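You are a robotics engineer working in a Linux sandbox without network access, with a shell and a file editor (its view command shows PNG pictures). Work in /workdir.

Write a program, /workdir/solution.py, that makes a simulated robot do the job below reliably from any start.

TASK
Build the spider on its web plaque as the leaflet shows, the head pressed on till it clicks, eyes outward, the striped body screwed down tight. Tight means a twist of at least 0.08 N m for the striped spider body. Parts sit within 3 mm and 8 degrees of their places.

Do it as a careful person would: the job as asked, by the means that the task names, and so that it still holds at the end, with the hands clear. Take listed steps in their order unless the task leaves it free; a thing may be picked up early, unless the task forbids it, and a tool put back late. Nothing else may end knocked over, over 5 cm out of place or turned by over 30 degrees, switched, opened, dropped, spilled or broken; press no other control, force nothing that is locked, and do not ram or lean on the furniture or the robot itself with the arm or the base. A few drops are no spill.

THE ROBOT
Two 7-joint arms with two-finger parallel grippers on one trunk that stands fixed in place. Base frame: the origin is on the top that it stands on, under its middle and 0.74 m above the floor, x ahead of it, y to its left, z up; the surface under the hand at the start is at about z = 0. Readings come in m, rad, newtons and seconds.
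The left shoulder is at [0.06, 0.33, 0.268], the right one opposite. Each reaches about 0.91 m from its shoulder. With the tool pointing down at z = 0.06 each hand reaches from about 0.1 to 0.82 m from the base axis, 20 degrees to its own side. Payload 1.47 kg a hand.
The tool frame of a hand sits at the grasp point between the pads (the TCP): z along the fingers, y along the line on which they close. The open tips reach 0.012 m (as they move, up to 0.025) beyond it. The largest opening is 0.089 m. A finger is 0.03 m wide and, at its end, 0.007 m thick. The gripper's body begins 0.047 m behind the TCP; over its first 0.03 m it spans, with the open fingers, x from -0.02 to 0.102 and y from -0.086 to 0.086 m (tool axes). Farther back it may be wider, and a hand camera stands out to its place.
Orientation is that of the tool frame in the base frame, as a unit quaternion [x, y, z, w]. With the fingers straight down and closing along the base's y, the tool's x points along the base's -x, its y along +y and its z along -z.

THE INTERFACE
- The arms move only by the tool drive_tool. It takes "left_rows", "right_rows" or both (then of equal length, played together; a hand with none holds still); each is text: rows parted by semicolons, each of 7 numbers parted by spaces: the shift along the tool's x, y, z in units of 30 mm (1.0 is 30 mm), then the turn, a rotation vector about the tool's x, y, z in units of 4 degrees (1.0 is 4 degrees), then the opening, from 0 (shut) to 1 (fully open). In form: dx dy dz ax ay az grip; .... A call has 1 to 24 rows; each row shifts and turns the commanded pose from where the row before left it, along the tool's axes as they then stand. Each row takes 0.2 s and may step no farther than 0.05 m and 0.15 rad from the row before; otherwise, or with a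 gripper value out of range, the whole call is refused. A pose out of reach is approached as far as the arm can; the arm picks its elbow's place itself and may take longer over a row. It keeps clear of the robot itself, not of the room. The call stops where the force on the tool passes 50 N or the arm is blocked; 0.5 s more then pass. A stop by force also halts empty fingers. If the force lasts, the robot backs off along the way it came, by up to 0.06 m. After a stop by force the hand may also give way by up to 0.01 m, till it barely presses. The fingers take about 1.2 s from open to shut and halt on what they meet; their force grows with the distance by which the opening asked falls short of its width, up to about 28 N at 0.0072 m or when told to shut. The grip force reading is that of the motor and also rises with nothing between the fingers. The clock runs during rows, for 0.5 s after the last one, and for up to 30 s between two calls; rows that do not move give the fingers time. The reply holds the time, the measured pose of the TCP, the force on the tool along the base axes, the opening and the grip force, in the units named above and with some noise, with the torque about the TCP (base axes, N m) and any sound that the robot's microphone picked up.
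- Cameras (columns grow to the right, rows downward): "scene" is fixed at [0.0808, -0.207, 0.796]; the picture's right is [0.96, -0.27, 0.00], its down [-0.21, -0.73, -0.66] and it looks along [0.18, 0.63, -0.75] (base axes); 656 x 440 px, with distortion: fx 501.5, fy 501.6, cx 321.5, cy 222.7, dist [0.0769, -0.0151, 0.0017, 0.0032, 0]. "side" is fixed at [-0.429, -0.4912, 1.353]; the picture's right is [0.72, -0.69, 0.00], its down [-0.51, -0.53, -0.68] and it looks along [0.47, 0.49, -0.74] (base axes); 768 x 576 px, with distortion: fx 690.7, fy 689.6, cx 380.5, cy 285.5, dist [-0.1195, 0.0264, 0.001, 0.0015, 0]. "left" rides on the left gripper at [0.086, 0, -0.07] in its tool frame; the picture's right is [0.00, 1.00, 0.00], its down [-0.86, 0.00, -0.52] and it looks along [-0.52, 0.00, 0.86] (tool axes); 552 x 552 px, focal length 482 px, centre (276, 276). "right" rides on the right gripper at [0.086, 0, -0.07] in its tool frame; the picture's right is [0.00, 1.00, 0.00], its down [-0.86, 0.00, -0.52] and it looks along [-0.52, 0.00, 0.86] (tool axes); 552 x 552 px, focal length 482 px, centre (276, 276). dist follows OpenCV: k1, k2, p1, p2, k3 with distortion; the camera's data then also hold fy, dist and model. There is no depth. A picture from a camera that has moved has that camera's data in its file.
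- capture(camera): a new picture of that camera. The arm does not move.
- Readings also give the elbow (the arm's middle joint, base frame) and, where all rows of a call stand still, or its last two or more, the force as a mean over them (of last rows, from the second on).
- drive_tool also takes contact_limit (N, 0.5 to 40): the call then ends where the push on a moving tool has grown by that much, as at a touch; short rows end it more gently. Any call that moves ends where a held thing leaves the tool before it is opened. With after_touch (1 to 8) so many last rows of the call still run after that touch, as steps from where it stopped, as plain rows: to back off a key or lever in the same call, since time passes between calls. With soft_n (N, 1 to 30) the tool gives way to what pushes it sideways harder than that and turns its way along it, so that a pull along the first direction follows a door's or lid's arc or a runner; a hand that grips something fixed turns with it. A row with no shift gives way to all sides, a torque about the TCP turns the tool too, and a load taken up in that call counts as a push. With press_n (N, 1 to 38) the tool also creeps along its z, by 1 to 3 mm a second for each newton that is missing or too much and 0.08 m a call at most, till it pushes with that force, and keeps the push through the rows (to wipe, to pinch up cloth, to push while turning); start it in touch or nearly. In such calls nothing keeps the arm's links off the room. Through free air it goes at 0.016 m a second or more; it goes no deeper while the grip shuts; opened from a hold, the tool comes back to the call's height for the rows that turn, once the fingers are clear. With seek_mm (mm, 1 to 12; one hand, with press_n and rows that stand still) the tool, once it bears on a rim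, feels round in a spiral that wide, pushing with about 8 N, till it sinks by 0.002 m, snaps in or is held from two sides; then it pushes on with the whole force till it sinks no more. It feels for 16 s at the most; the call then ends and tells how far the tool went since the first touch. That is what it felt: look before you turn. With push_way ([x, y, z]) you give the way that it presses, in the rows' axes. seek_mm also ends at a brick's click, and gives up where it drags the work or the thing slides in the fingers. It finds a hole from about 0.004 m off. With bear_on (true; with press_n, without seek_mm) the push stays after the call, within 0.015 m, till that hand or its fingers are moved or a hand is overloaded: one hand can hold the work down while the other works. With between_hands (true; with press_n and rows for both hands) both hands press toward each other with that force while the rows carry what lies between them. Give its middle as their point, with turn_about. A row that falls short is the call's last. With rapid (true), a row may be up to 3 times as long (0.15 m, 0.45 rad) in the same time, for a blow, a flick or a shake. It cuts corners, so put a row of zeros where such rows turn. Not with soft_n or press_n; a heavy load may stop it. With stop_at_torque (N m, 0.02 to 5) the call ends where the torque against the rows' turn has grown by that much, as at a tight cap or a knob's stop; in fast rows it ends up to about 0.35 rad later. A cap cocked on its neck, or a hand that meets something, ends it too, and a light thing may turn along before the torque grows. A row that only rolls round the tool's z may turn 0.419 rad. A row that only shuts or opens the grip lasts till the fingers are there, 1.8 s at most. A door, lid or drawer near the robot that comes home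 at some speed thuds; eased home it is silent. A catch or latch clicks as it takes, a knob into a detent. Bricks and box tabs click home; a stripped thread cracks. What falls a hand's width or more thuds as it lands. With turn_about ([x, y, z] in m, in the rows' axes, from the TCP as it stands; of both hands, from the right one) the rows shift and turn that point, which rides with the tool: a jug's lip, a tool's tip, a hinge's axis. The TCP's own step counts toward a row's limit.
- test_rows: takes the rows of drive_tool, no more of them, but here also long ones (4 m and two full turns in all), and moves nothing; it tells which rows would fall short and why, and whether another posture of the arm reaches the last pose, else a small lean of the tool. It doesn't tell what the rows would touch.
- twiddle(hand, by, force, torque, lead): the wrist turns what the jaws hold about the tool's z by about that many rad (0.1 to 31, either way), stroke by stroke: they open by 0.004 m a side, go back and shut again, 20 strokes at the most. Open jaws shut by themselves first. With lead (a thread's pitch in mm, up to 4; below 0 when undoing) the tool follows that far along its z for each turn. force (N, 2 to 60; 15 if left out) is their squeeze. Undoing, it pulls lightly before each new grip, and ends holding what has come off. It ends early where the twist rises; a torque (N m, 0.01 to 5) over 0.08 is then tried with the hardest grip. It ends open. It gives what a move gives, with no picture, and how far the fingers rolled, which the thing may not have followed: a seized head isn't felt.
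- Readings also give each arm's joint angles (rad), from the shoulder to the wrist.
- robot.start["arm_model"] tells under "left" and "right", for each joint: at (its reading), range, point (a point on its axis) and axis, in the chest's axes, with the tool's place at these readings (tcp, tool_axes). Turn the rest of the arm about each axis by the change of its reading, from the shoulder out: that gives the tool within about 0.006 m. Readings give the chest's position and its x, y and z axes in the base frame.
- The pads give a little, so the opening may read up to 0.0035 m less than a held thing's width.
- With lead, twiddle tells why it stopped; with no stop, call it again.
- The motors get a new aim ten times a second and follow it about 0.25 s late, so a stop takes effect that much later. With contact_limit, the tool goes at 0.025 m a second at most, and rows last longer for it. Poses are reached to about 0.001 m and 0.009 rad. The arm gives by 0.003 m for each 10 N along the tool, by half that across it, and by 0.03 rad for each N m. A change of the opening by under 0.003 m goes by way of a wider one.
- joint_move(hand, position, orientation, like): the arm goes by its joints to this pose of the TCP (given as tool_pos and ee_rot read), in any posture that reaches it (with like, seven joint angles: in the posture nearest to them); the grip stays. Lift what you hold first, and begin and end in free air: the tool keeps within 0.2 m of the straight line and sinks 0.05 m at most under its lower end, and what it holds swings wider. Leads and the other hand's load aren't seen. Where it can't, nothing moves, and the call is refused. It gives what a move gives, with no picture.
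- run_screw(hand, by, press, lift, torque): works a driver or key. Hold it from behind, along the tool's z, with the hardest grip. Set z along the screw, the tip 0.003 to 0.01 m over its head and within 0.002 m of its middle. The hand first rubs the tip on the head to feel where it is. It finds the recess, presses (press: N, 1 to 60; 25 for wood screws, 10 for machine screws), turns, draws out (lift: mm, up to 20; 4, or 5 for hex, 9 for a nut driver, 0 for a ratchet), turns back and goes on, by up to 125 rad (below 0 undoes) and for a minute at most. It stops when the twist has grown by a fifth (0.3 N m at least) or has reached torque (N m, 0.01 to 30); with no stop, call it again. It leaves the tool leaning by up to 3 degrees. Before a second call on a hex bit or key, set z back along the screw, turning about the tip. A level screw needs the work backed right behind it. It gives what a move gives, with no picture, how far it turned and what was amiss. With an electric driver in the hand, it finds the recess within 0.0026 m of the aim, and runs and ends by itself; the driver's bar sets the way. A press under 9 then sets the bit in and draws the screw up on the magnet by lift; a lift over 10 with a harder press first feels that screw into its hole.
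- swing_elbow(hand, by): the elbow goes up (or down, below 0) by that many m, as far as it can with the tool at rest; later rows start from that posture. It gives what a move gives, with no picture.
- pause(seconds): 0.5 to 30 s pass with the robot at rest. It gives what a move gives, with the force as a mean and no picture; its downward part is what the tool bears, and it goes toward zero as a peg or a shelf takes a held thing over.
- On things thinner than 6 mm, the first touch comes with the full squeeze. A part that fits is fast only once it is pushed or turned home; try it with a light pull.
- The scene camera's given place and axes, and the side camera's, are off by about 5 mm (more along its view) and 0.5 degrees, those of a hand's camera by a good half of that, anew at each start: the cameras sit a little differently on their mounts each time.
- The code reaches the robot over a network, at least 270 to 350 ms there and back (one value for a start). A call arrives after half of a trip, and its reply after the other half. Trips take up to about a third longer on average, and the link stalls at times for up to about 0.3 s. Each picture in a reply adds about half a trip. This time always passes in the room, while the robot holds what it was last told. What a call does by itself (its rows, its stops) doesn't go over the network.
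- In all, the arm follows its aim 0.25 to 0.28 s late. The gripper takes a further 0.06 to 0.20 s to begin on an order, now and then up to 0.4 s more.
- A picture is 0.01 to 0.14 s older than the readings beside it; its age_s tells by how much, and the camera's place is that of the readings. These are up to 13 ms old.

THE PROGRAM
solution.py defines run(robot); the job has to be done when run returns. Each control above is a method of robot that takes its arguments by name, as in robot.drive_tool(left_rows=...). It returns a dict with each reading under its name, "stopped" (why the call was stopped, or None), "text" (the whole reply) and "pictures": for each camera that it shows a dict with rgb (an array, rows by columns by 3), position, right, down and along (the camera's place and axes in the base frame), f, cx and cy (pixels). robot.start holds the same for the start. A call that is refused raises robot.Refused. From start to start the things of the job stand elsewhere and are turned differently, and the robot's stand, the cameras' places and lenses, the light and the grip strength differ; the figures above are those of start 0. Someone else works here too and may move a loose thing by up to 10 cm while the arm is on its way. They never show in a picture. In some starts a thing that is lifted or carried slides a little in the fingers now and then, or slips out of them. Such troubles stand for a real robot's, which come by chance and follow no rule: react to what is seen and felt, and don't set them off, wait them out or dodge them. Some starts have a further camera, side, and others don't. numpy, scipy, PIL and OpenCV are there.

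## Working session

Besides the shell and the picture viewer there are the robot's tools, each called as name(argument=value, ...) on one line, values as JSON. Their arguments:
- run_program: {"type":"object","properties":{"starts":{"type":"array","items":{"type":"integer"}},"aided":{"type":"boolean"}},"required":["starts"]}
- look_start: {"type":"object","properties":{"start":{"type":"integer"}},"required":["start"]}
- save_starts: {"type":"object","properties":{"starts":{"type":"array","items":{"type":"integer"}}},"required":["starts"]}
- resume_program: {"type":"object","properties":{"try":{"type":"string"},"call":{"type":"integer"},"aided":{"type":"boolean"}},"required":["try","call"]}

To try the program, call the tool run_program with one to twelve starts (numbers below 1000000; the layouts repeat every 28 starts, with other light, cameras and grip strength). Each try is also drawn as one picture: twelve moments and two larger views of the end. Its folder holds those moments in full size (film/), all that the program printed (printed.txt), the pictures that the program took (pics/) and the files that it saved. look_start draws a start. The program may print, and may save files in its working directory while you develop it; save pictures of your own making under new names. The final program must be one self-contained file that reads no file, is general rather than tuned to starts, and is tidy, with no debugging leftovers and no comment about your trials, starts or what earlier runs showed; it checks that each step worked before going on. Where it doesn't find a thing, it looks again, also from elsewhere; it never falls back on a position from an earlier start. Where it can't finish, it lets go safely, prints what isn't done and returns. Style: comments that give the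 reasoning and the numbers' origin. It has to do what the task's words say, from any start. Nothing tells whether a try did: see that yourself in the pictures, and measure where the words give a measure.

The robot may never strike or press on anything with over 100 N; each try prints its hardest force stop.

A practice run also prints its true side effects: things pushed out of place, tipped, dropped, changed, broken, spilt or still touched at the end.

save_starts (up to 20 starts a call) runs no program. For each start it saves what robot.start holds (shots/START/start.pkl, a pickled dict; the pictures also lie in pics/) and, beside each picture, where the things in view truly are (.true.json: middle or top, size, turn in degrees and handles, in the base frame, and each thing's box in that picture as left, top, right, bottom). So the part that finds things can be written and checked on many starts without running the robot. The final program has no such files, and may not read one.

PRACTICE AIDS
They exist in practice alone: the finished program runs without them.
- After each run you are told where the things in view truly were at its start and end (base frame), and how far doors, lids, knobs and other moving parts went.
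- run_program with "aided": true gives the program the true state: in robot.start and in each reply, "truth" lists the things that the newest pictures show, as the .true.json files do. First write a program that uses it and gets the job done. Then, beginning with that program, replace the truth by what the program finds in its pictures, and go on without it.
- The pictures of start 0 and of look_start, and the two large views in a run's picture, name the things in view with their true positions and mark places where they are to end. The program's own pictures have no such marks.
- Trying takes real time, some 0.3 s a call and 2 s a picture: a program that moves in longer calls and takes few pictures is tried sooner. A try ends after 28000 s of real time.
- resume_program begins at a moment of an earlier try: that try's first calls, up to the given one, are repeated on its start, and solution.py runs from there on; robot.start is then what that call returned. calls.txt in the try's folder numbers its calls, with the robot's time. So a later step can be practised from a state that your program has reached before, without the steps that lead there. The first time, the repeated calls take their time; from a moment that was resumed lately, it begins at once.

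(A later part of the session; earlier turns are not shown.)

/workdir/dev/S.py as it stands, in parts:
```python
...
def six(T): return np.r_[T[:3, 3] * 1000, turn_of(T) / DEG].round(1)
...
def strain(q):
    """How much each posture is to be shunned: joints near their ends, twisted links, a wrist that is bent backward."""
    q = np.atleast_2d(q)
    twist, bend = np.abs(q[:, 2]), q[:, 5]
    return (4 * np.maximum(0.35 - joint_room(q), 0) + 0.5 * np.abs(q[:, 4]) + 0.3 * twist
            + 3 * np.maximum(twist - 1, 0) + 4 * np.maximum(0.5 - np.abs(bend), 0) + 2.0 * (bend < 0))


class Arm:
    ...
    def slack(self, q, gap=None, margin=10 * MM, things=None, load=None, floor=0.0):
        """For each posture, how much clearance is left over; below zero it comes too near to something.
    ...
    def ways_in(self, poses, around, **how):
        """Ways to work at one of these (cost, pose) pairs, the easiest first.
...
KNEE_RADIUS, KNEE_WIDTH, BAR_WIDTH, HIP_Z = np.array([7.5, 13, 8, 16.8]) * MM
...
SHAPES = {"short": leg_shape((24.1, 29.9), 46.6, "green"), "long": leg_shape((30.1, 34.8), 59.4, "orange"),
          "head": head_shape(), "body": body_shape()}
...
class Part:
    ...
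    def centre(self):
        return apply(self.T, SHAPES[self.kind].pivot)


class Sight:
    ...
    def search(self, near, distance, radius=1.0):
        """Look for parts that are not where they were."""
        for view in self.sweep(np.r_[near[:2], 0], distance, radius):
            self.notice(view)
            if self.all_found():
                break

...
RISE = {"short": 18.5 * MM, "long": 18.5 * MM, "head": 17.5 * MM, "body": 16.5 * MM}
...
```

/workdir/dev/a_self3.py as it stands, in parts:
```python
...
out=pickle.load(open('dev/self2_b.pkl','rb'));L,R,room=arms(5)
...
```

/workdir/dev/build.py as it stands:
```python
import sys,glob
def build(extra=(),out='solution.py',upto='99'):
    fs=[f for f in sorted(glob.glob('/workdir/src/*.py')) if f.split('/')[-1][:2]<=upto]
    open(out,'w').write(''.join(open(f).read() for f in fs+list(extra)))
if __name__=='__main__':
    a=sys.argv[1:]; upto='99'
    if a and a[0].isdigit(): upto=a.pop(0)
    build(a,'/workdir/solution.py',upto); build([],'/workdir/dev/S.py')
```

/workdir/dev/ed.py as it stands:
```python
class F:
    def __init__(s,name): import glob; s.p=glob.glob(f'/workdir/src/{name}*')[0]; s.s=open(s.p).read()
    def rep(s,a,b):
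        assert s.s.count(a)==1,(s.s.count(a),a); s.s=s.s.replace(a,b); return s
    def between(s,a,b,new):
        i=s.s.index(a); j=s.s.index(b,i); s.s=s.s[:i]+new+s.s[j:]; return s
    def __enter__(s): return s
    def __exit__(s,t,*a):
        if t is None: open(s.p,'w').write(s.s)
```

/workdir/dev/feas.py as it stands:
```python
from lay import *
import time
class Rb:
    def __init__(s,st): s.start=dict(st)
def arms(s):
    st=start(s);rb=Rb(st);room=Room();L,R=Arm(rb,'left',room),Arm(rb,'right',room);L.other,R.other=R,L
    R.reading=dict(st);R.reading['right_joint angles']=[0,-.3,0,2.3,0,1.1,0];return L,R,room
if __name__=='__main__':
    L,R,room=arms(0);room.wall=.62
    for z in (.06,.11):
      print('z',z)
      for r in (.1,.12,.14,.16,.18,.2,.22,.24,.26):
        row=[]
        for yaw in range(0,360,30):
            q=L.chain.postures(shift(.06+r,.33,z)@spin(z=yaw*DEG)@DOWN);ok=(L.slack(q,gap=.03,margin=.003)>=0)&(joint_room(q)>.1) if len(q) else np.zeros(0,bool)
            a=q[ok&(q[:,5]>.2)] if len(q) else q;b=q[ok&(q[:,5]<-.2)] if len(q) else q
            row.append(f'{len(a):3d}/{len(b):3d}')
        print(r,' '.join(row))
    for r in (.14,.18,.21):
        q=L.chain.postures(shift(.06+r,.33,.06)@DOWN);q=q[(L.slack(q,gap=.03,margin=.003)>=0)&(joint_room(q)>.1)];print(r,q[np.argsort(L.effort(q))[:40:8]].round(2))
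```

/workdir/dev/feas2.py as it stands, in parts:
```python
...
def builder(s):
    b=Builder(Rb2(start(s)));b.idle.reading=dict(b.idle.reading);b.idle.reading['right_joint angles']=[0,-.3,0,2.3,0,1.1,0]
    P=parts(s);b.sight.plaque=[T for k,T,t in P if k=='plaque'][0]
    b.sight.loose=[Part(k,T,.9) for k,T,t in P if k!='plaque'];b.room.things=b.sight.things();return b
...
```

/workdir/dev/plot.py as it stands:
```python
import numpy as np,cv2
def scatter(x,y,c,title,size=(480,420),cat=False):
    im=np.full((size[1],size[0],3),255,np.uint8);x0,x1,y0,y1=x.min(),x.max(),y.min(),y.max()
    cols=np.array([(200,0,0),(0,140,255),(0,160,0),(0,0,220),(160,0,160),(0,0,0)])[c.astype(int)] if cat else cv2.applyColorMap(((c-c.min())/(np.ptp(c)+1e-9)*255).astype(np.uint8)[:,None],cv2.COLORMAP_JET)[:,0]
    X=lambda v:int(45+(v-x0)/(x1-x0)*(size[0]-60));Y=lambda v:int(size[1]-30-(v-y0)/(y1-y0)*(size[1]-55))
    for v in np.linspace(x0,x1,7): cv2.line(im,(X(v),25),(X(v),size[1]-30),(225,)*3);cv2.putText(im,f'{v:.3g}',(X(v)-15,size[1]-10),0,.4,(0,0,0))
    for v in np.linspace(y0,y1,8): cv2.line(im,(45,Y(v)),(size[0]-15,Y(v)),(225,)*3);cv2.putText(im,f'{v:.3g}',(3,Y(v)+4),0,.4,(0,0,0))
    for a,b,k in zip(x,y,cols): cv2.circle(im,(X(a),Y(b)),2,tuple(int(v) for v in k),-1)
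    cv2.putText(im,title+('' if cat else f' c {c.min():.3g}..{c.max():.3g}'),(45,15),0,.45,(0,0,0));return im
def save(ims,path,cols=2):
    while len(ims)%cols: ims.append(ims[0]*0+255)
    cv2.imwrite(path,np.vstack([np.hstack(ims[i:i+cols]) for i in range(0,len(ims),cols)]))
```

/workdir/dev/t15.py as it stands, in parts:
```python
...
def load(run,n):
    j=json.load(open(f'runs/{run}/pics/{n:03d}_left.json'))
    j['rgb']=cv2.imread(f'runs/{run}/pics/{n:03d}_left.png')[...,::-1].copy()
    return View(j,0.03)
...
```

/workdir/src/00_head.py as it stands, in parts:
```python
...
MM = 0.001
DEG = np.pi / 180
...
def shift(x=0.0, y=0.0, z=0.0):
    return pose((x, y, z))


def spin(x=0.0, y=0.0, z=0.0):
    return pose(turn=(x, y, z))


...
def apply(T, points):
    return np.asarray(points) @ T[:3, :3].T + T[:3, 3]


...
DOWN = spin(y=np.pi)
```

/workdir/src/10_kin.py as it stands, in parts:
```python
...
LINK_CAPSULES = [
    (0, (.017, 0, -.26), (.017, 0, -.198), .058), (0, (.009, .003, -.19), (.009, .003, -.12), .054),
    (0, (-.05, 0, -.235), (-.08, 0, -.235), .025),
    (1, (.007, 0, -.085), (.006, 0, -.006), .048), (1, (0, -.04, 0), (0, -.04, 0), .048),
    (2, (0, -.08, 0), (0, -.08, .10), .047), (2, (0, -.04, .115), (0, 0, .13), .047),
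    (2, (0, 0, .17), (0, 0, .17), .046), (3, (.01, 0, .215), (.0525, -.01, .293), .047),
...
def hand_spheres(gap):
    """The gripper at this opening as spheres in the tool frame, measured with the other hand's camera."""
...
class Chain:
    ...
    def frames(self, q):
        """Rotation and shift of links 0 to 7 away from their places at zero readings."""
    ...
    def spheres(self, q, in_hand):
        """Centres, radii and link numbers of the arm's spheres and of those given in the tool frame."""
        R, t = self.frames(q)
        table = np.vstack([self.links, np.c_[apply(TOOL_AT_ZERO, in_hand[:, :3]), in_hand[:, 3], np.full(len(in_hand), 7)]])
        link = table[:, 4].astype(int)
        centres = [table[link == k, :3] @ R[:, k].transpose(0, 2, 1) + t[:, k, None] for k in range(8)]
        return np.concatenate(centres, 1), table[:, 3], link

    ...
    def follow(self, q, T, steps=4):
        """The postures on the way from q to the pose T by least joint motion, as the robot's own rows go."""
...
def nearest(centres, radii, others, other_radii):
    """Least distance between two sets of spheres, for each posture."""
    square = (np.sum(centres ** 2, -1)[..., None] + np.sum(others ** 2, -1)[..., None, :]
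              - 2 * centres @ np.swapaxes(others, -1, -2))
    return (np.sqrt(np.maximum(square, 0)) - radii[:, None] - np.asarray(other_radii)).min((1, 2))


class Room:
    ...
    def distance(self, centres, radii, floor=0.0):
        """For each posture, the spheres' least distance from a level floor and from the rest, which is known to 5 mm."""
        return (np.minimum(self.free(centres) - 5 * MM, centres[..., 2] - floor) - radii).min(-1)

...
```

View /workdir/runs/029_start71/film.png

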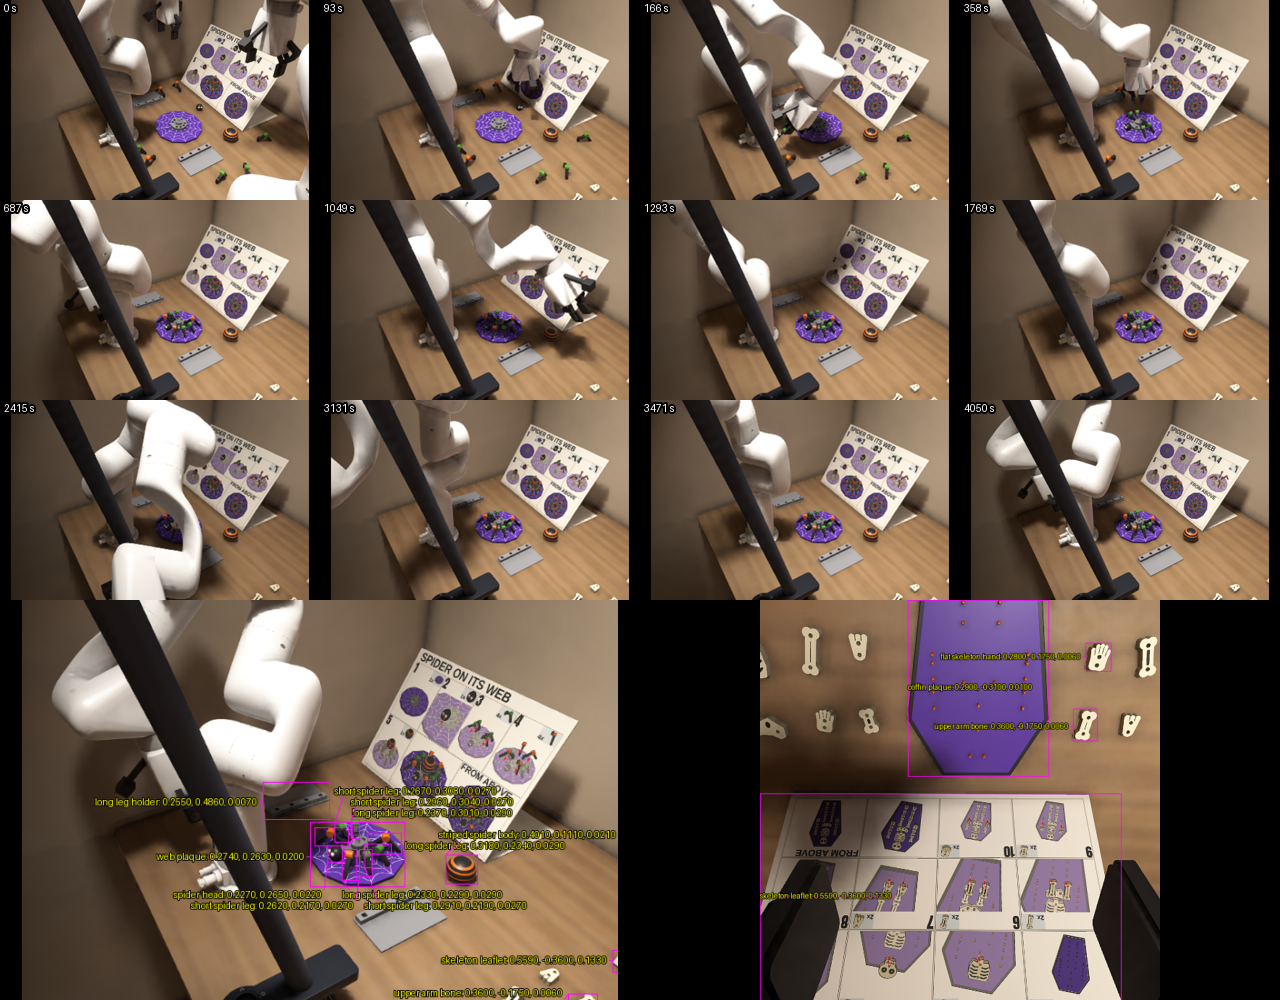

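```bash
cd /workdir && awk '$1>1150' runs/029_start71/log.txt | grep -vE "notice|track|check|lined|lowered|pushed|hold " | sed 's/  */ /g' | cut -c1-260 | head -40; echo ...; grep SETBACK runs/029_start71/log.txt | cut -c7- | sort | uniq -c; grep room runs/029_start71/log.txt
```

```text
 1156 [73] fetch long [ 42.3 426.3 0.2 -0.3 0.2 -17.5] cost [16.036 16.036] slant 14.834 grasp [ -9.6 0. 33.4 0. 165. 0. ] q [-0.81 -0.674 -1.108 2.862 2.628 -0.84 -1.684] change [-3.2 0.3 2.9 -0.2 2.7 -1. ] 0.968
 1158 reply 600.5 None left hand out of reach, approached as far as the arm can: row 3 (row 3: the arm would meet the robot's body; short by 0.007 m and 0.0 rad) [0.025 0.433 0.061] [-1. 0.5 0.9] 0.03 [-0.75 -0.62 -1.16 2.9 2.6 -0.74 -1.66]
 1158 short [ 1.7 -0.1 -25.4 -0.3 -1.4 -0.5]
 1159 SETBACK the fingers do not get to it
 1182 [75] fetch long [ 42.3 426.7 0.3 -0.2 0.3 -17.9] cost [22.03 22.03] slant 14.753 grasp [ -9.6 0. 33.4 0. 165. 0. ] q [-0.808 -0.688 -1.098 2.869 2.62 -0.845 -1.679] change [-1.9 -0.2 1.8 -0.1 1.6 -0.5] 0.965
 1185 reply 619.2 None left hand out of reach, approached as far as the arm can: row 3 (row 3: the arm would meet the robot's body; short by 0.01 m and 0.0 rad) [0.025 0.432 0.064] [-0.4 -0.6 -0.3] 0.03 [-0.74 -0.63 -1.17 2.89 2.59 -0.76 -1.66]
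 1185 short [ 1.1 -1. -29.5 0.1 -1.1 -0.3]
 1186 SETBACK the fingers do not get to it
 1222 [78] fetch long [ 41.9 426.4 0.3 -0.4 0.3 -17.6] cost [28.03 28.03] slant 14.753 grasp [ -9.6 0. 33.4 0. 165. 0. ] q [-0.789 -0.696 -1.119 2.862 2.608 -0.852 -1.662] change [-2.8 0.2 3.1 -0.2 2.9 -1.1] 0.97
 1224 reply 643.0 None left hand out of reach, approached as far as the arm can: row 3 (row 3: the arm would meet the robot's body; short by 0.007 m and 0.0 rad) [0.025 0.432 0.062] [-0.7 1.1 -0.3] 0.03 [-0.74 -0.63 -1.17 2.9 2.58 -0.75 -1.62]
 1224 short [ 2.4 -0.6 -25.7 -0.4 -1.7 -0.8]
 1225 SETBACK the fingers do not get to it
 1249 [80] fetch long [ 42.4 426.7 0.3 -0.2 0.3 -17.9] cost [34.03 34.03] slant 14.76 grasp [ -9.6 0. 33.4 0. 165. 0. ] q [-0.822 -0.682 -1.094 2.868 2.627 -0.843 -1.689] change [-1.9 -0.1 1.8 -0.2 1.7 -0.7] 0.976
 1251 reply 661.8 None left hand out of reach, approached as far as the arm can: row 3 (row 3: the arm would meet the robot's body; short by 0.008 m and 0.0 rad) [0.025 0.432 0.062] [-0.1 0.8 0.3] 0.03 [-0.75 -0.62 -1.17 2.89 2.6 -0.74 -1.66]
 1251 short [ 1.4 -1.1 -27.7 -0.1 -1. -0.6]
 1252 SETBACK the fingers do not get to it
 1260 refused [-1.367 -0.794 -0.74 2.707 2.899 -1.192 -1.806] [-1.12 -0.84 -0.45 2.84 2. -1.38 -2.41] [0.007] rows: [-1.164 -0.821 -0.426 2.837 2.007 -1.351 -2.425]
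 1283 [83] fetch long [ 42.2 426.3 0.2 -0.4 0.2 -17.6] cost [40.035 40.035] slant 14.831 grasp [ -9.6 0. 33.4 0. 165. 0. ] q [-0.789 -0.686 -1.119 2.861 2.616 -0.85 -1.663] change [-3.2 0.2 2.7 -0.2 2.5 -1. ] 0.962
 1285 reply 686.5 None left hand out of reach, approached as far as the arm can: row 3 (row 3: the arm would meet the robot's body; short by 0.007 m and 0.0 rad) [0.025 0.432 0.062] [-0.7 0. -0.3] 0.03 [-0.73 -0.63 -1.17 2.9 2.58 -0.75 -1.64]
 1285 short [ 1.7 -0.5 -25.9 -0.4 -1.6 -0.4]
 1287 SETBACK the fingers do not get to it
 1308 [85] fetch long [ 42. 426.6 0.3 -0.2 0.3 -17.8] cost [46.029 46.029] slant 14.746 grasp [ -9.6 0. 33.4 0. 165. 0. ] q [-0.808 -0.684 -1.107 2.866 2.621 -0.843 -1.679] change [-2.1 0.1 2.3 -0.2 2.2 -0.7] 0.972
 1310 reply 704.8 None left hand out of reach, approached as far as the arm can: row 3 (row 3: the arm would meet the robot's body; short by 0.007 m and 0.0 rad) [0.026 0.432 0.062] [-0.6 -1.2 0.5] 0.03 [-0.75 -0.63 -1.16 2.9 2.59 -0.74 -1.65]
 1310 short [ 0.5 -0.8 -26.8 -0.4 -1.3 -0.2]
 1312 SETBACK the fingers do not get to it
 1320 refused [-1.367 -0.796 -0.74 2.709 2.897 -1.192 -1.806] [-1.15 -0.83 -0.44 2.84 2. -1.36 -2.43] [0.009] rows: [-1.166 -0.825 -0.43 2.837 2.005 -1.347 -2.432]
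 1345 [88] fetch long [ 42.1 426.1 0.2 -0.4 0.2 -17.5] cost [52.037 52.037] slant 14.858 grasp [ -9.6 0. 33.4 0. 165. 0. ] q [-0.803 -0.691 -1.119 2.862 2.615 -0.846 -1.674] change [-2.2 0.3 2.2 0. 2. -1. ] 0.968
 1348 reply 729.7 None left hand out of reach, approached as far as the arm can: row 3 (row 3: the arm would meet the robot's body; short by 0.008 m and 0.0 rad) [0.025 0.432 0.062] [-0.2 0.8 0. ] 0.03 [-0.74 -0.63 -1.17 2.9 2.59 -0.75 -1.64]
 1348 short [ 1.6 -0.8 -27.4 0. -1.1 -0.4]
 1349 SETBACK the fingers do not get to it
 1520 [104] fetch long [ 42.5 427.2 0.6 -0. 0.6 -18.1] cost [58.006 58.006] slant 14.415 grasp [ -9.6 0. 33.4 0. 165. 0. ] q [-0.822 -0.646 -1.087 2.861 2.658 -0.829 -1.723] change [-2.6 -0.7 1.9 -0.2 1.8 -0.4] 0.953
 1522 reply 858.5 None left hand out of reach, approached as far as the arm can: row 3 (row 3: the arm would meet the robot's body; short by 0.009 m and 0.0 rad) [0.025 0.431 0.064] [ 0.5 0.3 -0.1] 0.03 [-0.77 -0.6 -1.15 2.89 2.63 -0.74 -1.71]
 1522 short [ 0.7 -1.1 -28.1 -0.1 -1.4 -0.4]
 1523 SETBACK the fingers do not get to it
 1623 other posture [-0.452 -0.557 0.286 2.182 0.41 -0.304 -2.063] [-0.5 -0.57 0.29 2.2 0.26 -0.3 -1.91]
 1639 other posture [-2.519 0.016 -0.115 2.347 1.607 -1.346 -1.859] [-2.72 0.02 0.09 2.35 1.61 -1.35 -1.86]
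 1645 [108] fetch long [ 42.2 426.7 0.3 -0.3 0.3 -17.5] cost [64.032 64.032] slant 14.783 grasp [ -9.6 0. 33.4 0. 165. 0. ] q [-0.805 -0.688 -1.112 2.864 2.625 -0.846 -1.681] change [-3.6 -0.3 3.2 -0.2 3. -1. ] 0.916
 1647 reply 964.3 None left hand out of reach, approached as far as the arm can: row 3 (row 3: the arm would meet the robot's body; short by 0.008 m and 0.017 rad) [0.026 0.432 0.063] [ 1.1 -0.4 -0.3] 0.03 [-0.75 -0.62 -1.14 2.9 2.6 -0.75 -1.64]
 1647 short [ 0.5 -0.3 -26.8 -0.1 -1.6 -0.3]
 1649 SETBACK the fingers do not get to it
...
      1 SETBACK the arm met something on its way
     51 SETBACK the fingers do not get to it
      2 SETBACK there is no way to it
    1 room 0.596 [array([472., 324.,   0.,   0.,   0.,  -2.])]
  146 room 0.592 [array([468., 320.,   0.,   0.,   0.,  -2.])]
```

```bash
cd /workdir && for r in runs/029_*; do [ $r = runs/029_start71 ] && continue; echo "== $r $(tail -1 $r/log.txt | cut -c1-6)" $(grep -E "SETBACK|SLIPPED|refused|no route|other posture|straightened|locate False|^ *[0-9]+ short " $r/log.txt | sed 's/  */ /g; s/\[.*//' | cut -c1-60 | tr '\n' ';'); done; python3 dev/feas2.py 15
```

```text
== runs/029_start56  1382  299 SLIPPED short ; 1270 SETBACK the plaque is not where it was;
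== runs/029_start63  1428  1277 SETBACK the plaque is not where it was; 1293 SETBACK the plaque is not where it was;
== runs/029_start65  1709  582 SLIPPED short ; 735 SLIPPED short ; 1300 SETBACK it is not where it was; 1622 SETBACK the plaque is not where it was;
== runs/029_start67  1424  158 SETBACK it is not where it was; 757 refused ; 762 other posture ; 900 refused ;
== runs/029_start68  1452  965 SETBACK it cannot be brought to its place when held so;
== runs/029_start69  1368 
== runs/029_start70  1419  407 SETBACK it cannot be brought to its place when held so;
== runs/029_start72  1290 
== runs/029_start74  1281  654 SETBACK it does not go home;
== runs/029_start75  1353 
== runs/029_start76  1483  353 SLIPPED short ; 990 refused ; 1023 refused ; 1037 other posture ; 1041 refused ; 1054 other posture ; 1349 SETBACK the plaque is not where it was; 1363 SETBACK the plaque is not where it was;
15 long r315 f100: c3D w13 sl15 ro0 q60.7 4s | long r88 f174: c10- w8 sl15 ro0 q6-0.8 0s | long r397 f65: c3D w13 sl15 ro0 q60.6 3s | short r111 f362: c5D w13 sl30 ro0 q61.2 4s | head r355 f57: c3D w28 sl15 ro0 q60.8 3s | body r405 f66: c2D w54 sl0 ro150 q60.6 4s
```

```bash
cd /workdir && ls dev | tr '\n' ' '; grep -l test_rows dev/*.py; for f in $(grep -l test_rows dev/x_*.py dev/p*.py 2>/dev/null | tail -1); do echo "--- $f"; cat $f | head -60; done
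```

```text
S.py S_old.py a_jm.py a_jm2.py a_jm3.py a_jm4.py a_jm5.py a_jm6.py a_self.py a_self2.py a_self3.py a_self4.py a_self5.py a_wall.py base0.py build.py cal7.pkl cal7cam.pkl cal7tool.pkl d14.py e1.py e2.py e_common.py e_geo.py e_survey.py ed.py ev.sh feas.py feas2.py feas3.py geo.py geo1.py geo2.py geo3.py geo4.py geo5.py geo6.py holds.pkl holds.py holds_head.pkl kin0.py lay.py lg.sh near.py o0.txt o1.txt ov.py ov2.py plot.py rd.py res0.pkl res1.pkl self2_b.pkl show.py smoke.py t1.py t10.py t11.py t12.py t13.py t14.py t15.py t16.py t17.py t18.py t19.py t2.py t3.py t4.py t5.py t5b.py t6.py t7.py t8.py t9.py v1.py w1.py w2.py web.npy x_crook.py x_drop.py x_jm.py x_jm2.py x_self.py x_self2.py dev/S.py
dev/S_old.py
dev/x_self.py
dev/x_self2.py
--- dev/x_self2.py

def run(robot):
    import re
    b = Builder(robot); arm = b.arm; sight = b.sight
    b.idle.go([(0, shift(0.3, -0.33, 0.36) @ DOWN)])
    arm.grip(OPEN["short"])
    rng = np.random.default_rng(int(robot.start["left_tool_pos"][0] * 1e4))
    rec = []
    old = Arm._may_end
    Arm._may_end = lambda self, q: old(self, q) & (q[..., 1] > -0.7) & (np.abs(q[..., 2]) < 1.0)
    while len(rec) < 900:
        a = rng.uniform(-1.7, 1.2); r = rng.uniform(0.17, 0.2)
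        out = np.array([np.cos(a), np.sin(a), 0])
        tilt = rng.uniform(0, 0.75); yaw = rng.uniform(-3.14, 3.14)
        T = shift(*(np.array([.06, .33, 0.11]) + r * out)) @ pose(turn=np.cross([0, 0, 1], out) * tilt) @ spin(z=yaw) @ DOWN
        sign = rng.choice([0, 1, 1])
        ok = [(q, T) for q, T in arm.options([(np.array([[0, np.inf], [np.inf, 0]][sign]), T)], margin=12 * MM, floor=0.05, count=4) if arm.slack(q + 0, margin=12 * MM, floor=0.0)[0] > 0.012]
        if not ok: continue
        q = ok[rng.integers(len(ok))][0]
        if not arm.travel(q): continue
        gap = rng.choice([0.02, 0.03, 0.044, 0.072, 0.089]); arm.grip(gap)
        for _ in range(25):
            t2 = np.clip(tilt + rng.normal(0, .25), -0.1, .9)
            Rr = pose(turn=np.cross([0, 0, 1], out) * t2 + out * rng.normal(0, .15)) @ spin(z=yaw + rng.normal(0, .6)) @ DOWN
            z = rng.uniform(0.03, 0.1)
            q = arm.q; S = None
            for rr in np.arange(r + .03, .08, -.005):
                P = shift(*(np.array([.06, .33, z]) + rr * out)) @ Rr
                w = arm.chain.follow(q, P, 8 if S is None else 1)
                if w is None or joint_room(w[-1])[0] < 0: break
                q = w[-1]
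                c, ra, l = arm.chain.spheres(q, hand_spheres(gap)); c = c[0]
                d = np.where(l[:, None] >= l[None] + 3, np.linalg.norm(c[:, None] - c, axis=2) - ra[:, None] - ra, 9)
                d = np.where(np.isin(l, (0, 1, 2))[None], d, 9)
                if S is None: first = P
                S = P
                if d.min() < .046: break
            if S is None: continue
            def row(A, B, opening):
                D = inverse(A) @ B
                return np.r_[D[:3, 3] / ROW_SHIFT, turn_of(D) / ROW_TURN, opening]
            g2 = gap if rng.random() < .7 else rng.choice([0.0, 0.089])
            o = min(g2 / FULL_GAP, 1)
            rows = [row(arm.aim, first, o), row(first, S, o)] + [row(S, shift(*(-0.002 * out)) @ S, o)] * 22
            try: text = robot.test_rows(**arm._text(rows))["text"]
            except robot.Refused as e: text = "REF " + str(e)
            rec.append((arm.q, arm.gap, g2, first, S, out, text))
        pickle.dump(rec, open("self2.pkl", "wb"))
```

```bash
cd /workdir && cat dev/a_self5.py | head -50; sed -e 's/while len(rec) < 900/while len(rec) < 400/; s/a = rng.uniform(-1.7, 1.2)/a = rng.uniform(1.3, 2.5) if rng.random() < .75 else rng.uniform(-2.2, -1.5)/; s/margin=12 \* MM, floor=0.05, count=4) if/margin=12 * MM, floor=0.05) if/; s/in arm.options(/in islice(arm.options(/; s/floor=0.05) if/floor=0.05), 4) if/; s/for _ in range(25)/for _ in range(16)/' dev/x_self2.py > dev/x_self3.py; grep -n "options" dev/x_self3.py; python3 dev/build.py dev/x_self3.py
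```

```text
# fit the robot's keep-out model
from feas import *
from plot import *
out=pickle.load(open('dev/self2_b.pkl','rb'));L,R,room=arms(5)
Q=np.array([o[0] for o in out]);gaps=np.array([o[1] for o in out])
C=[];
for q,g in zip(Q,gaps):
    hs=hand_spheres(g);c,r,l=L.chain.spheres(q,hs);C.append(c[0])
C=np.array(C);n=len(L.chain.links)
p=hs
part=np.r_[np.where(l[:n]>=4,l[:n]+1,-1),np.where(p[:,2]>-.035,0,np.where(p[:,0]>.08,1,np.where(p[:,0]>.035,8,np.where(p[:,0]<-.035,2,np.where(p[:,3]<.0125,3,np.where(p[:,2]<-.14,9,4))))))]
names={0:'tip',1:'cam',2:'knob',3:'knuckle',4:'body',5:'l4',6:'l5',7:'l6',8:'stalk',9:'flange'}
Rr,t=L.chain.frames(Q)
m=part>=0;P=C[:,m];rad=r[m];pt=part[m]
def cyl(P,cx,cy,Rc,z0,z1):
    a=np.hypot(P[...,0]-cx,P[...,1]-cy)-Rc;b=np.maximum(P[...,2]-z1,z0-P[...,2])
    return np.where((a>0)&(b>0),np.hypot(a,b),np.maximum(a,b))
def cap(P,a,b,Rc):
    a,b=np.array(a),np.array(b);u=np.clip((P-a)@(b-a)/max((b-a)@(b-a),1e-12),0,1);return np.linalg.norm(P-a-u[...,None]*(b-a),axis=-1)-Rc
P0=P-L.chain.shoulder
P1=np.einsum('nji,nkj->nki',Rr[:,1],P-t[:,1,None]);P2=np.einsum('nji,nkj->nki',Rr[:,2],P-t[:,2,None])
def ds(x):
    x=x/1000;extra=np.r_[0,x[:9]][pt]
    y=x[9:]
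    d=np.array([cap(P0,(y[0],y[1],-.3),(y[0],y[1],y[3]),y[2]),cap(P0,(y[4],y[5],-.25),(y[4],y[5],y[7]),y[6]),
       cap(P1,y[8:11],y[11:14],y[14]),cap(P2,y[15:18],y[18:21],y[21])])-rad-extra
    return d
def res(x): return np.r_[ds(x).min((0,2))*1000,(x-x0)*.15]
x0=np.r_[np.zeros(9),19,0,68,-195, 9,3,65,-110, 0,0,-70,0,-20,0,62, 0,-80,0,0,-80,100,62]
f=least_squares(res,x0,loss='soft_l1',f_scale=1.5,max_nfev=40);x=f.x
print({names[i+1]:round(v,1) for i,v in enumerate(x[:9])});print(x[9:13].round(1),x[13:17].round(1),x[17:24].round(1),x[24:].round(1))
d=ds(x);e=d.min((0,2))*1000;w=d.min(2).argmin(0);k=pt[d.min(0).argmin(1)]
for a in range(4):
    for b in names:
        mm=(w==a)&(k==b)
        if mm.sum(): print(a,names[b],mm.sum(),np.percentile(e[mm],[0,10,50,90,100]).round(1))
17:        ok = [(q, T) for q, T in islice(arm.options([(np.array([[0, np.inf], [np.inf, 0]][sign]), T)], margin=12 * MM, floor=0.05), 4) if arm.slack(q + 0, margin=12 * MM, floor=0.0)[0] > 0.012]
```

run_program(starts=[19])

```text
start 19: the program ran to its end; ended at 529 s after 533 calls; force stops 0; side effects: none; picture: runs/030_start19/film.png
truly, at the start (base frame, m): web plaque middle [0.28, 0.46, 0.02], turned -90.0 degrees; long spider leg middle [0.185, 0.596, 0.023], turned 87.0 degrees; long spider leg middle [0.169, 0.739, 0.021], turned 36.0 degrees; long spider leg middle [0.426, 0.693, 0.021], turned 108.0 degrees; long spider leg middle [0.089, 0.592, 0.021], turned 116.0 degrees; short spider leg middle [0.272, 0.232, 0.023], turned 93.0 degrees; short spider leg middle [0.159, 0.259, 0.019], turned 93.0 degrees; short spider leg middle [0.436, 0.365, 0.019], turned -52.0 degrees; short spider leg middle [0.404, 0.474, 0.019], turned 75.0 degrees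; spider head middle [0.148, 0.461, 0.014], turned -83.0 degrees; striped spider body middle [0.42, 0.557, 0.021], turned 177.0 degrees; skeleton leaflet middle [0.559, -0.16, 0.133], turned -90.0 degrees; flat skeleton foot middle [0.36, 0.08, 0.006], turned -93.0 degrees; flat skeleton hand middle [0.28, 0.025, 0.006], turned -96.0 degrees; shin bone middle [0.28, 0.08, 0.006], turned -76.0 degrees; coffin plaque middle [0.29, -0.11, 0.01], turned -90.0 degrees
truly, at the end (base frame, m): web plaque middle [0.28, 0.46, 0.02], turned -90.0 degrees; long spider leg middle [0.185, 0.596, 0.023], turned 87.0 degrees; long spider leg middle [0.169, 0.739, 0.021], turned 36.0 degrees; long spider leg middle [0.426, 0.693, 0.021], turned 108.0 degrees; long spider leg middle [0.089, 0.592, 0.021], turned 116.0 degrees; short spider leg middle [0.272, 0.232, 0.023], turned 93.0 degrees; short spider leg middle [0.159, 0.259, 0.019], turned 93.0 degrees; short spider leg middle [0.436, 0.365, 0.019], turned -52.0 degrees; short spider leg middle [0.404, 0.474, 0.019], turned 75.0 degrees; spider head middle [0.148, 0.461, 0.014], turned -83.0 degrees; striped spider body middle [0.42, 0.557, 0.021], turned 177.0 degrees; long leg holder middle [0.24, 0.634, 0.007], turned 90.0 degrees; short leg holder middle [0.314, 0.271, 0.007], turned -68.0 degrees; skeleton leaflet middle [0.559, -0.16, 0.133], turned -90.0 degrees; coffin plaque middle [0.29, -0.11, 0.01], turned -90.0 degrees
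```

```bash
cd /workdir && python3 dev/build.py && cat dev/a_self4.py | head -30; python3 -c "
import pickle;r=pickle.load(open('runs/030_start19/self2.pkl','rb'));print(len(r));print(r[0][-1][:500]);print(r[100][-1][:500])"
```

```text
from feas import *
from plot import *
out=pickle.load(open('dev/self2_b.pkl','rb'));L,R,room=arms(5)
rows=[]
for q,gap,g2,short,k,P in out:
    hs=hand_spheres(gap);c,r,l=L.chain.spheres(q,hs);c=c[0]
    d=np.linalg.norm(c[:,None]-c,axis=2)-r[:,None]-r
    d=np.where((l[:,None]>=l[None]+3)&(l[None]<3),d,9);i,j=np.unravel_index(d.argmin(),d.shape)
    if l[i]!=7: continue
    p=hs[i-len(L.chain.links)]
    part=0 if p[2]>-.035 else 1 if p[0]>.035 else 2 if p[0]<-.035 else 3 if p[3]<.0125 else 4
    v=c[i]-[.06,.33,0];rows.append((part,np.hypot(*v[:2])-r[i],v[2],np.arctan2(v[1],v[0]),gap,l[j]))
rows=np.array(rows)
ims=[scatter(rows[:,1]*1000,rows[:,2]*1000,rows[:,0],'r vs z: tip blue, cam orange, knob green, knuckle red',cat=True)]
for p,t in ((0,'tip'),(1,'cam'),(3,'knuckle')):
    m=rows[:,0]==p;ims.append(scatter(rows[m,3],rows[m,1]*1000,rows[m,2]*1000,t+' r vs az'))
save(ims,'pics/self4.png')
409
left hand would fall short: row 9, 10, 11, 12, 13, 14, 15, 16, 17, 18, 19, 20, 21, 22, 23, 24 (row 9: the arm would meet the robot's body; short by 0.004 m and 0.0 rad; no clear posture reaches the last pose from here)
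left hand would fall short: row 18, 19, 20, 21, 22, 23, 24 (row 18: the arm would meet the robot's body; short by 0.004 m and 0.0 rad; no clear posture reaches the last pose from here; it does with the tool turned by [-0.227, -0.122, -0.017] rad about the base axes)
```

```bash
cd /workdir && cat dev/a_self3.py | head -30; cat > dev/a_self6.py <<'E'
from feas import *
from plot import *
import re
L,R,room=arms(5)
rec=pickle.load(open('runs/030_start19/self2.pkl','rb'));out=[]
for q0,gap,g2,first,S,o,text in rec:
    m=re.search(r"row (\d+): the arm would meet the robot's body; short by ([\d.]+) m",text)
    if not m or int(m[1])<3: continue
    k,short=int(m[1]),float(m[2])
    P=shift(*(-(0.002*(k-2)-short)*o))@S
    w=L.chain.follow(q0,first,8)
    for T in (S,P):
        if w is not None: w=L.chain.follow(w[-1],T,8)
    if w is not None: out.append((w[-1],gap,g2,short,k,P))
pickle.dump(out,open('dev/self3_b.pkl','wb'));print(len(out),sum('row 2:' in r[-1] or 'row 1:' in r[-1] for r in rec))
rows=[]
for q,gap,g2,short,k,P in out:
    hs=hand_spheres(gap);c,r,l=L.chain.spheres(q,hs);c=c[0]
    d=np.linalg.norm(c[:,None]-c,axis=2)-r[:,None]-r
    d=np.where((l[:,None]>=5)&(l[None]<3),d,9);i,j=np.unravel_index(d.argmin(),d.shape)
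    v=c[i]-[.06,.33,0];rows.append((d.min()*1000,np.hypot(*v[:2])-r[i],v[2],np.arctan2(v[1],v[0]),l[i],l[j]))
rows=np.array(rows)
for lj in (0,1,2):
  for a0,a1 in ((-2.6,-2),(-2,-1),(1,1.6),(1.6,2),(2,2.4),(2.4,3.2)):
    m=(rows[:,5]==lj)&(rows[:,3]>a0)&(rows[:,3]<=a1)
    if m.sum(): print(lj,a0,a1,m.sum(),np.percentile(rows[m,0],[0,10,50,90,100]).round(0),'z',np.percentile(rows[m,2],[10,50,90]).round(2))
m=rows[:,5]==0
save([scatter(rows[m,3]%(2*np.pi),rows[m,1]*1000,rows[m,2]*1000,'r vs az (colour z)'),scatter(rows[m,2]*1000,rows[m,0],rows[m,3],'model gap vs z')],'pics/v1.png')
E
python3 dev/a_self6.py
```

```text
from feas import *
import collections
out=pickle.load(open('dev/self2_b.pkl','rb'));L,R,room=arms(5)
for name in ('actual','row','open'):
  G=collections.defaultdict(list)
  for q,gap,g2,short,k,P in out:
    hs=hand_spheres(dict(actual=gap,row=g2,open=.089)[name]);c,r,l=L.chain.spheres(q,hs);c=c[0]
    d=np.linalg.norm(c[:,None]-c,axis=2)-r[:,None]-r
    d=np.where((l[:,None]>=l[None]+3)&(l[None]<3),d,9);i,j=np.unravel_index(d.argmin(),d.shape)
    p=hs[i-len(L.chain.links)] if l[i]==7 else None
    part='link%d'%l[i] if p is None else 'tip' if p[2]>-.035 else 'cam' if p[0]>.035 else 'knob' if p[0]<-.035 else 'knuckle' if p[3]<.0125 else 'body'
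    G[(part,int(l[j]))].append(d[i,j]*1000)
  print(name)
  for k,v in sorted(G.items()): print('  ',k,len(v),np.percentile(v,[0,10,50,90,100]).round(1))
342 1
0 -2.6 -2 4 [23. 23. 23. 24. 25.] z [0.12 0.13 0.14]
0 -2 -1 6 [14. 14. 22. 24. 24.] z [0.07 0.1  0.13]
0 1 1.6 99 [ 5.  7. 11. 12. 29.] z [0.04 0.08 0.14]
0 1.6 2 94 [ 3.  9. 14. 22. 29.] z [0.03 0.08 0.12]
0 2 2.4 55 [11. 13. 28. 35. 37.] z [0.05 0.09 0.15]
0 2.4 3.2 39 [11. 19. 26. 37. 39.] z [0.03 0.06 0.15]
1 -2 -1 1 [7. 7. 7. 7. 7.] z [0.2 0.2 0.2]
1 1 1.6 7 [ 9.  9. 11. 15. 16.] z [0.18 0.19 0.2 ]
1 1.6 2 5 [ 8.  9. 16. 20. 22.] z [0.16 0.17 0.19]
1 2 2.4 16 [ 7.  7. 15. 28. 32.] z [0.16 0.19 0.3 ]
1 2.4 3.2 6 [17. 20. 23. 34. 35.] z [0.16 0.19 0.33]
2 1 1.6 3 [15. 16. 21. 23. 24.] z [0.23 0.23 0.25]
2 1.6 2 1 [18. 18. 18. 18. 18.] z [0.21 0.21 0.21]
2 2 2.4 1 [9. 9. 9. 9. 9.] z [0.26 0.26 0.26]
2 2.4 3.2 1 [20. 20. 20. 20. 20.] z [0.23 0.23 0.23]
```

View /workdir/pics/v1.png

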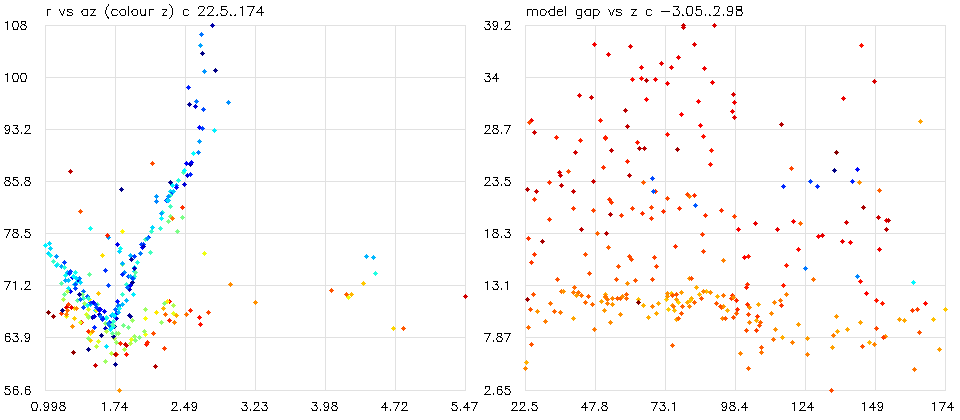

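```bash
cd /workdir && cat > dev/a_self7.py <<'E'
from feas import *
out=pickle.load(open('dev/self2_b.pkl','rb'))[::2]+pickle.load(open('dev/self3_b.pkl','rb'));L,R,room=arms(5)
Q=np.array([o[0] for o in out]);C=[]
for o in out: c,r,l=L.chain.spheres(o[0],hand_spheres(o[1]));C.append(c[0])
C=np.array(C);Rr,t=L.chain.frames(Q);m=l>=5;P=C[:,m];rad=r[m]
def cap(P,a,b,Rc):
    a,b=np.array(a),np.array(b);u=np.clip((P-a)@(b-a)/max((b-a)@(b-a),1e-12),0,1);return np.linalg.norm(P-a-u[...,None]*(b-a),axis=-1)-Rc
P0=P-L.chain.shoulder
P1=np.einsum('nji,nkj->nki',Rr[:,1],P-t[:,1,None]);P2=np.einsum('nji,nkj->nki',Rr[:,2],P-t[:,2,None])
fixed=np.min([cap((P0,P1,P2)[k],a,b,rr)-rad for k,a,b,rr in LINK_CAPSULES if k<3 and rr>.03],0).min(1)
def ds(x):
    y=x/1000
    return np.array([fixed]+[(d-rad).min(1) for d in (cap(P0,(y[0],0,-.26),(y[0],0,y[1]),y[2]),cap(P0,(-.05,0,y[3]),(y[4],0,y[3]),y[5]),cap(P0,(y[6],0,-.19),(y[6],0,y[7]),y[8]))])
x0=np.array([-22,-200,56,-235,-80,28,-3,-110,55.])
f=least_squares(lambda x:np.r_[ds(x).min(0)*1000-12,(x-x0)*.1],x0,loss='soft_l1',f_scale=1.5);print(f.x.round(1))
d=ds(f.x)*1000
for k in range(4):
    mm=d.argmin(0)==k
    if mm.sum(): print(k,mm.sum(),np.percentile(d.min(0)[mm],[0,10,50,90,97,100]).round(1))
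E
python3 dev/a_self7.py
```

```text
[ -27.6 -196.6   55.9 -236.9  -86.9   23.2   -3.4 -132.7   53. ]
0 932 [-1.8  7.6 11.2 13.  14.2 30.5]
1 152 [ 4.9  9.8 12.  14.4 16.2 23.4]
2 3 [10.2 10.5 11.7 15.  15.6 15.9]
3 44 [ 8.   9.6 11.9 15.4 17.  19.9]
```

```bash
cd /workdir/dev && python3 - <<'E'
from ed import F
with F('10') as f:
    f.rep('''    (0, (-.05, 0, -.235), (-.08, 0, -.235), .025),
''','''    (0, (-.028, 0, -.26), (-.028, 0, -.197), .056), (0, (-.003, 0, -.19), (-.003, 0, -.133), .053),
    (0, (-.05, 0, -.237), (-.087, 0, -.237), .024),
''')
E
cd .. && python3 dev/build.py && cat > dev/t20.py <<'E'
from feas2 import *
b=builder(15);sight=b.sight;arm=b.arm
part=min([p for p in sight.loose if p.kind=='long'],key=lambda p:np.linalg.norm(p.centre[:2]-[.06,.33]));print(six(part.T),b.room.wall)
things=sight.things(but=part);knee=shift(*SHAPES['long'].pivot);hip=shift(z=HIP_Z)
column=arm.chain.spheres(arm.q,hand_spheres(.03));column=np.c_[column[0][0],column[1]][column[2]==0]
gap=float(sys.argv[1])*MM
how=dict(gap=gap,margin=0,things=things,floor=2.5*MM);hand=hand_spheres(gap)
for name,c,offs in (('hip',hip,(-5,-11)),('knee',knee,(-10,0,10))):
  for off,pitch,roll,yaw in product(offs,range(-60,61,15),(0,-14,-27,-38),(-40,-25,0,25,40)):
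    o=''
    for flip in (0,1):
        T=part.T@c@spin(z=yaw*DEG)@spin(x=roll*DEG)@spin(y=pitch*DEG)@shift(off*MM,0,RISE['long'])@spin(z=flip*np.pi)@DOWN
        ce=apply(T,hand[:,:3])[None]
        if b.room.distance(ce,hand[:,3],2.5*MM)<0 or nearest(ce,hand[:,3],column[:,:3],column[:,3])<.0135: continue
        w=next(arm.ways_in([(0,T)],back_and_up,**how),None)
        if w:
            low=arm.chain.follow(w[0],T)[-1];o+=f' flip{flip} st{strain(w[0])[0]:.1f} q6 {w[0][5]:.1f} sl {arm.slack(low,**dict(how,floor=-1))[0]*1000:.0f}'
    if o: print(name,off,'p',pitch,'r',roll,'y',yaw,o)
E
(python3 dev/t20.py 30 > /tmp/a0 & python3 dev/t20.py 22 > /tmp/a1; wait); wc -l /tmp/a0 /tmp/a1; cat /tmp/a0 | head -50; echo; grep -E "y (0|25|-25) " /tmp/a1 | grep -v "r -38" | head -40
```

```text
  3 /tmp/a0
  4 /tmp/a1
  7 total
[ 42.4 427.    0.    0.    0.  -18. ] 0.592000000000001
hip -11 p 0 r -14 y -25  flip0 st4.0 q6 -0.9 sl 2
knee -10 p 0 r -38 y -40  flip0 st0.5 q6 1.3 sl 5 flip1 st0.5 q6 1.3 sl 5

hip -11 p 0 r -14 y -25  flip0 st4.0 q6 -0.9 sl 2
hip -11 p 15 r -27 y -25  flip0 st4.0 q6 -0.8 sl 0
```

```bash
cd /workdir && sed -i 's/arm.ways_in(\[(0,T)\],back_and_up/arm.ways_in([(0,T)],lambda T:[shift(z=.01)@T@shift(z=-.04),shift(z=.012)@T]/; s/(0,-14,-27,-38),(-40,-25,0,25,40)/(0,-14,-27,-35,-42),(-45,-35,-25,-12,0,12,25,40)/; s/((.hip.,hip,(-5,-11)),(.knee.,knee,(-10,0,10)))/((("hip",hip,(-5,-11)),("knee",knee,(-10,0,10)))[int(sys.argv[2])],)/' dev/t20.py && (python3 dev/t20.py 26 0 > /tmp/a0 & python3 dev/t20.py 26 1 > /tmp/a1; wait); wc -l /tmp/a0 /tmp/a1; head -40 /tmp/a0; head -40 /tmp/a1
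```

```text
  5 /tmp/a0
  8 /tmp/a1
 13 total
[ 42.4 427.    0.    0.    0.  -18. ] 0.592000000000001
hip -5 p -30 r 0 y -25  flip0 st0.8 q6 1.2 sl 6
hip -5 p -30 r 0 y -12  flip0 st1.1 q6 1.2 sl 1
hip -11 p 0 r -14 y -25  flip0 st4.0 q6 -0.9 sl 2
hip -11 p 15 r -27 y -25  flip0 st4.0 q6 -0.8 sl 0
[ 42.4 427.    0.    0.    0.  -18. ] 0.592000000000001
knee -10 p 0 r -27 y -45  flip0 st4.5 q6 -0.9 sl 5
knee -10 p 0 r -35 y -45  flip0 st0.8 q6 1.3 sl 7 flip1 st0.8 q6 1.3 sl 7
knee -10 p 0 r -35 y -35  flip0 st0.6 q6 1.3 sl 5 flip1 st0.6 q6 1.3 sl 5
knee -10 p 0 r -42 y -45  flip0 st0.4 q6 1.3 sl 7 flip1 st0.4 q6 1.3 sl 7
knee -10 p 15 r -42 y -45  flip0 st0.7 q6 1.3 sl 1
knee -10 p 15 r -42 y -35  flip0 st0.5 q6 1.3 sl 2 flip1 st0.5 q6 1.3 sl 2
knee -10 p 15 r -42 y -25  flip0 st0.4 q6 1.3 sl 3 flip1 st0.4 q6 1.3 sl 3
```

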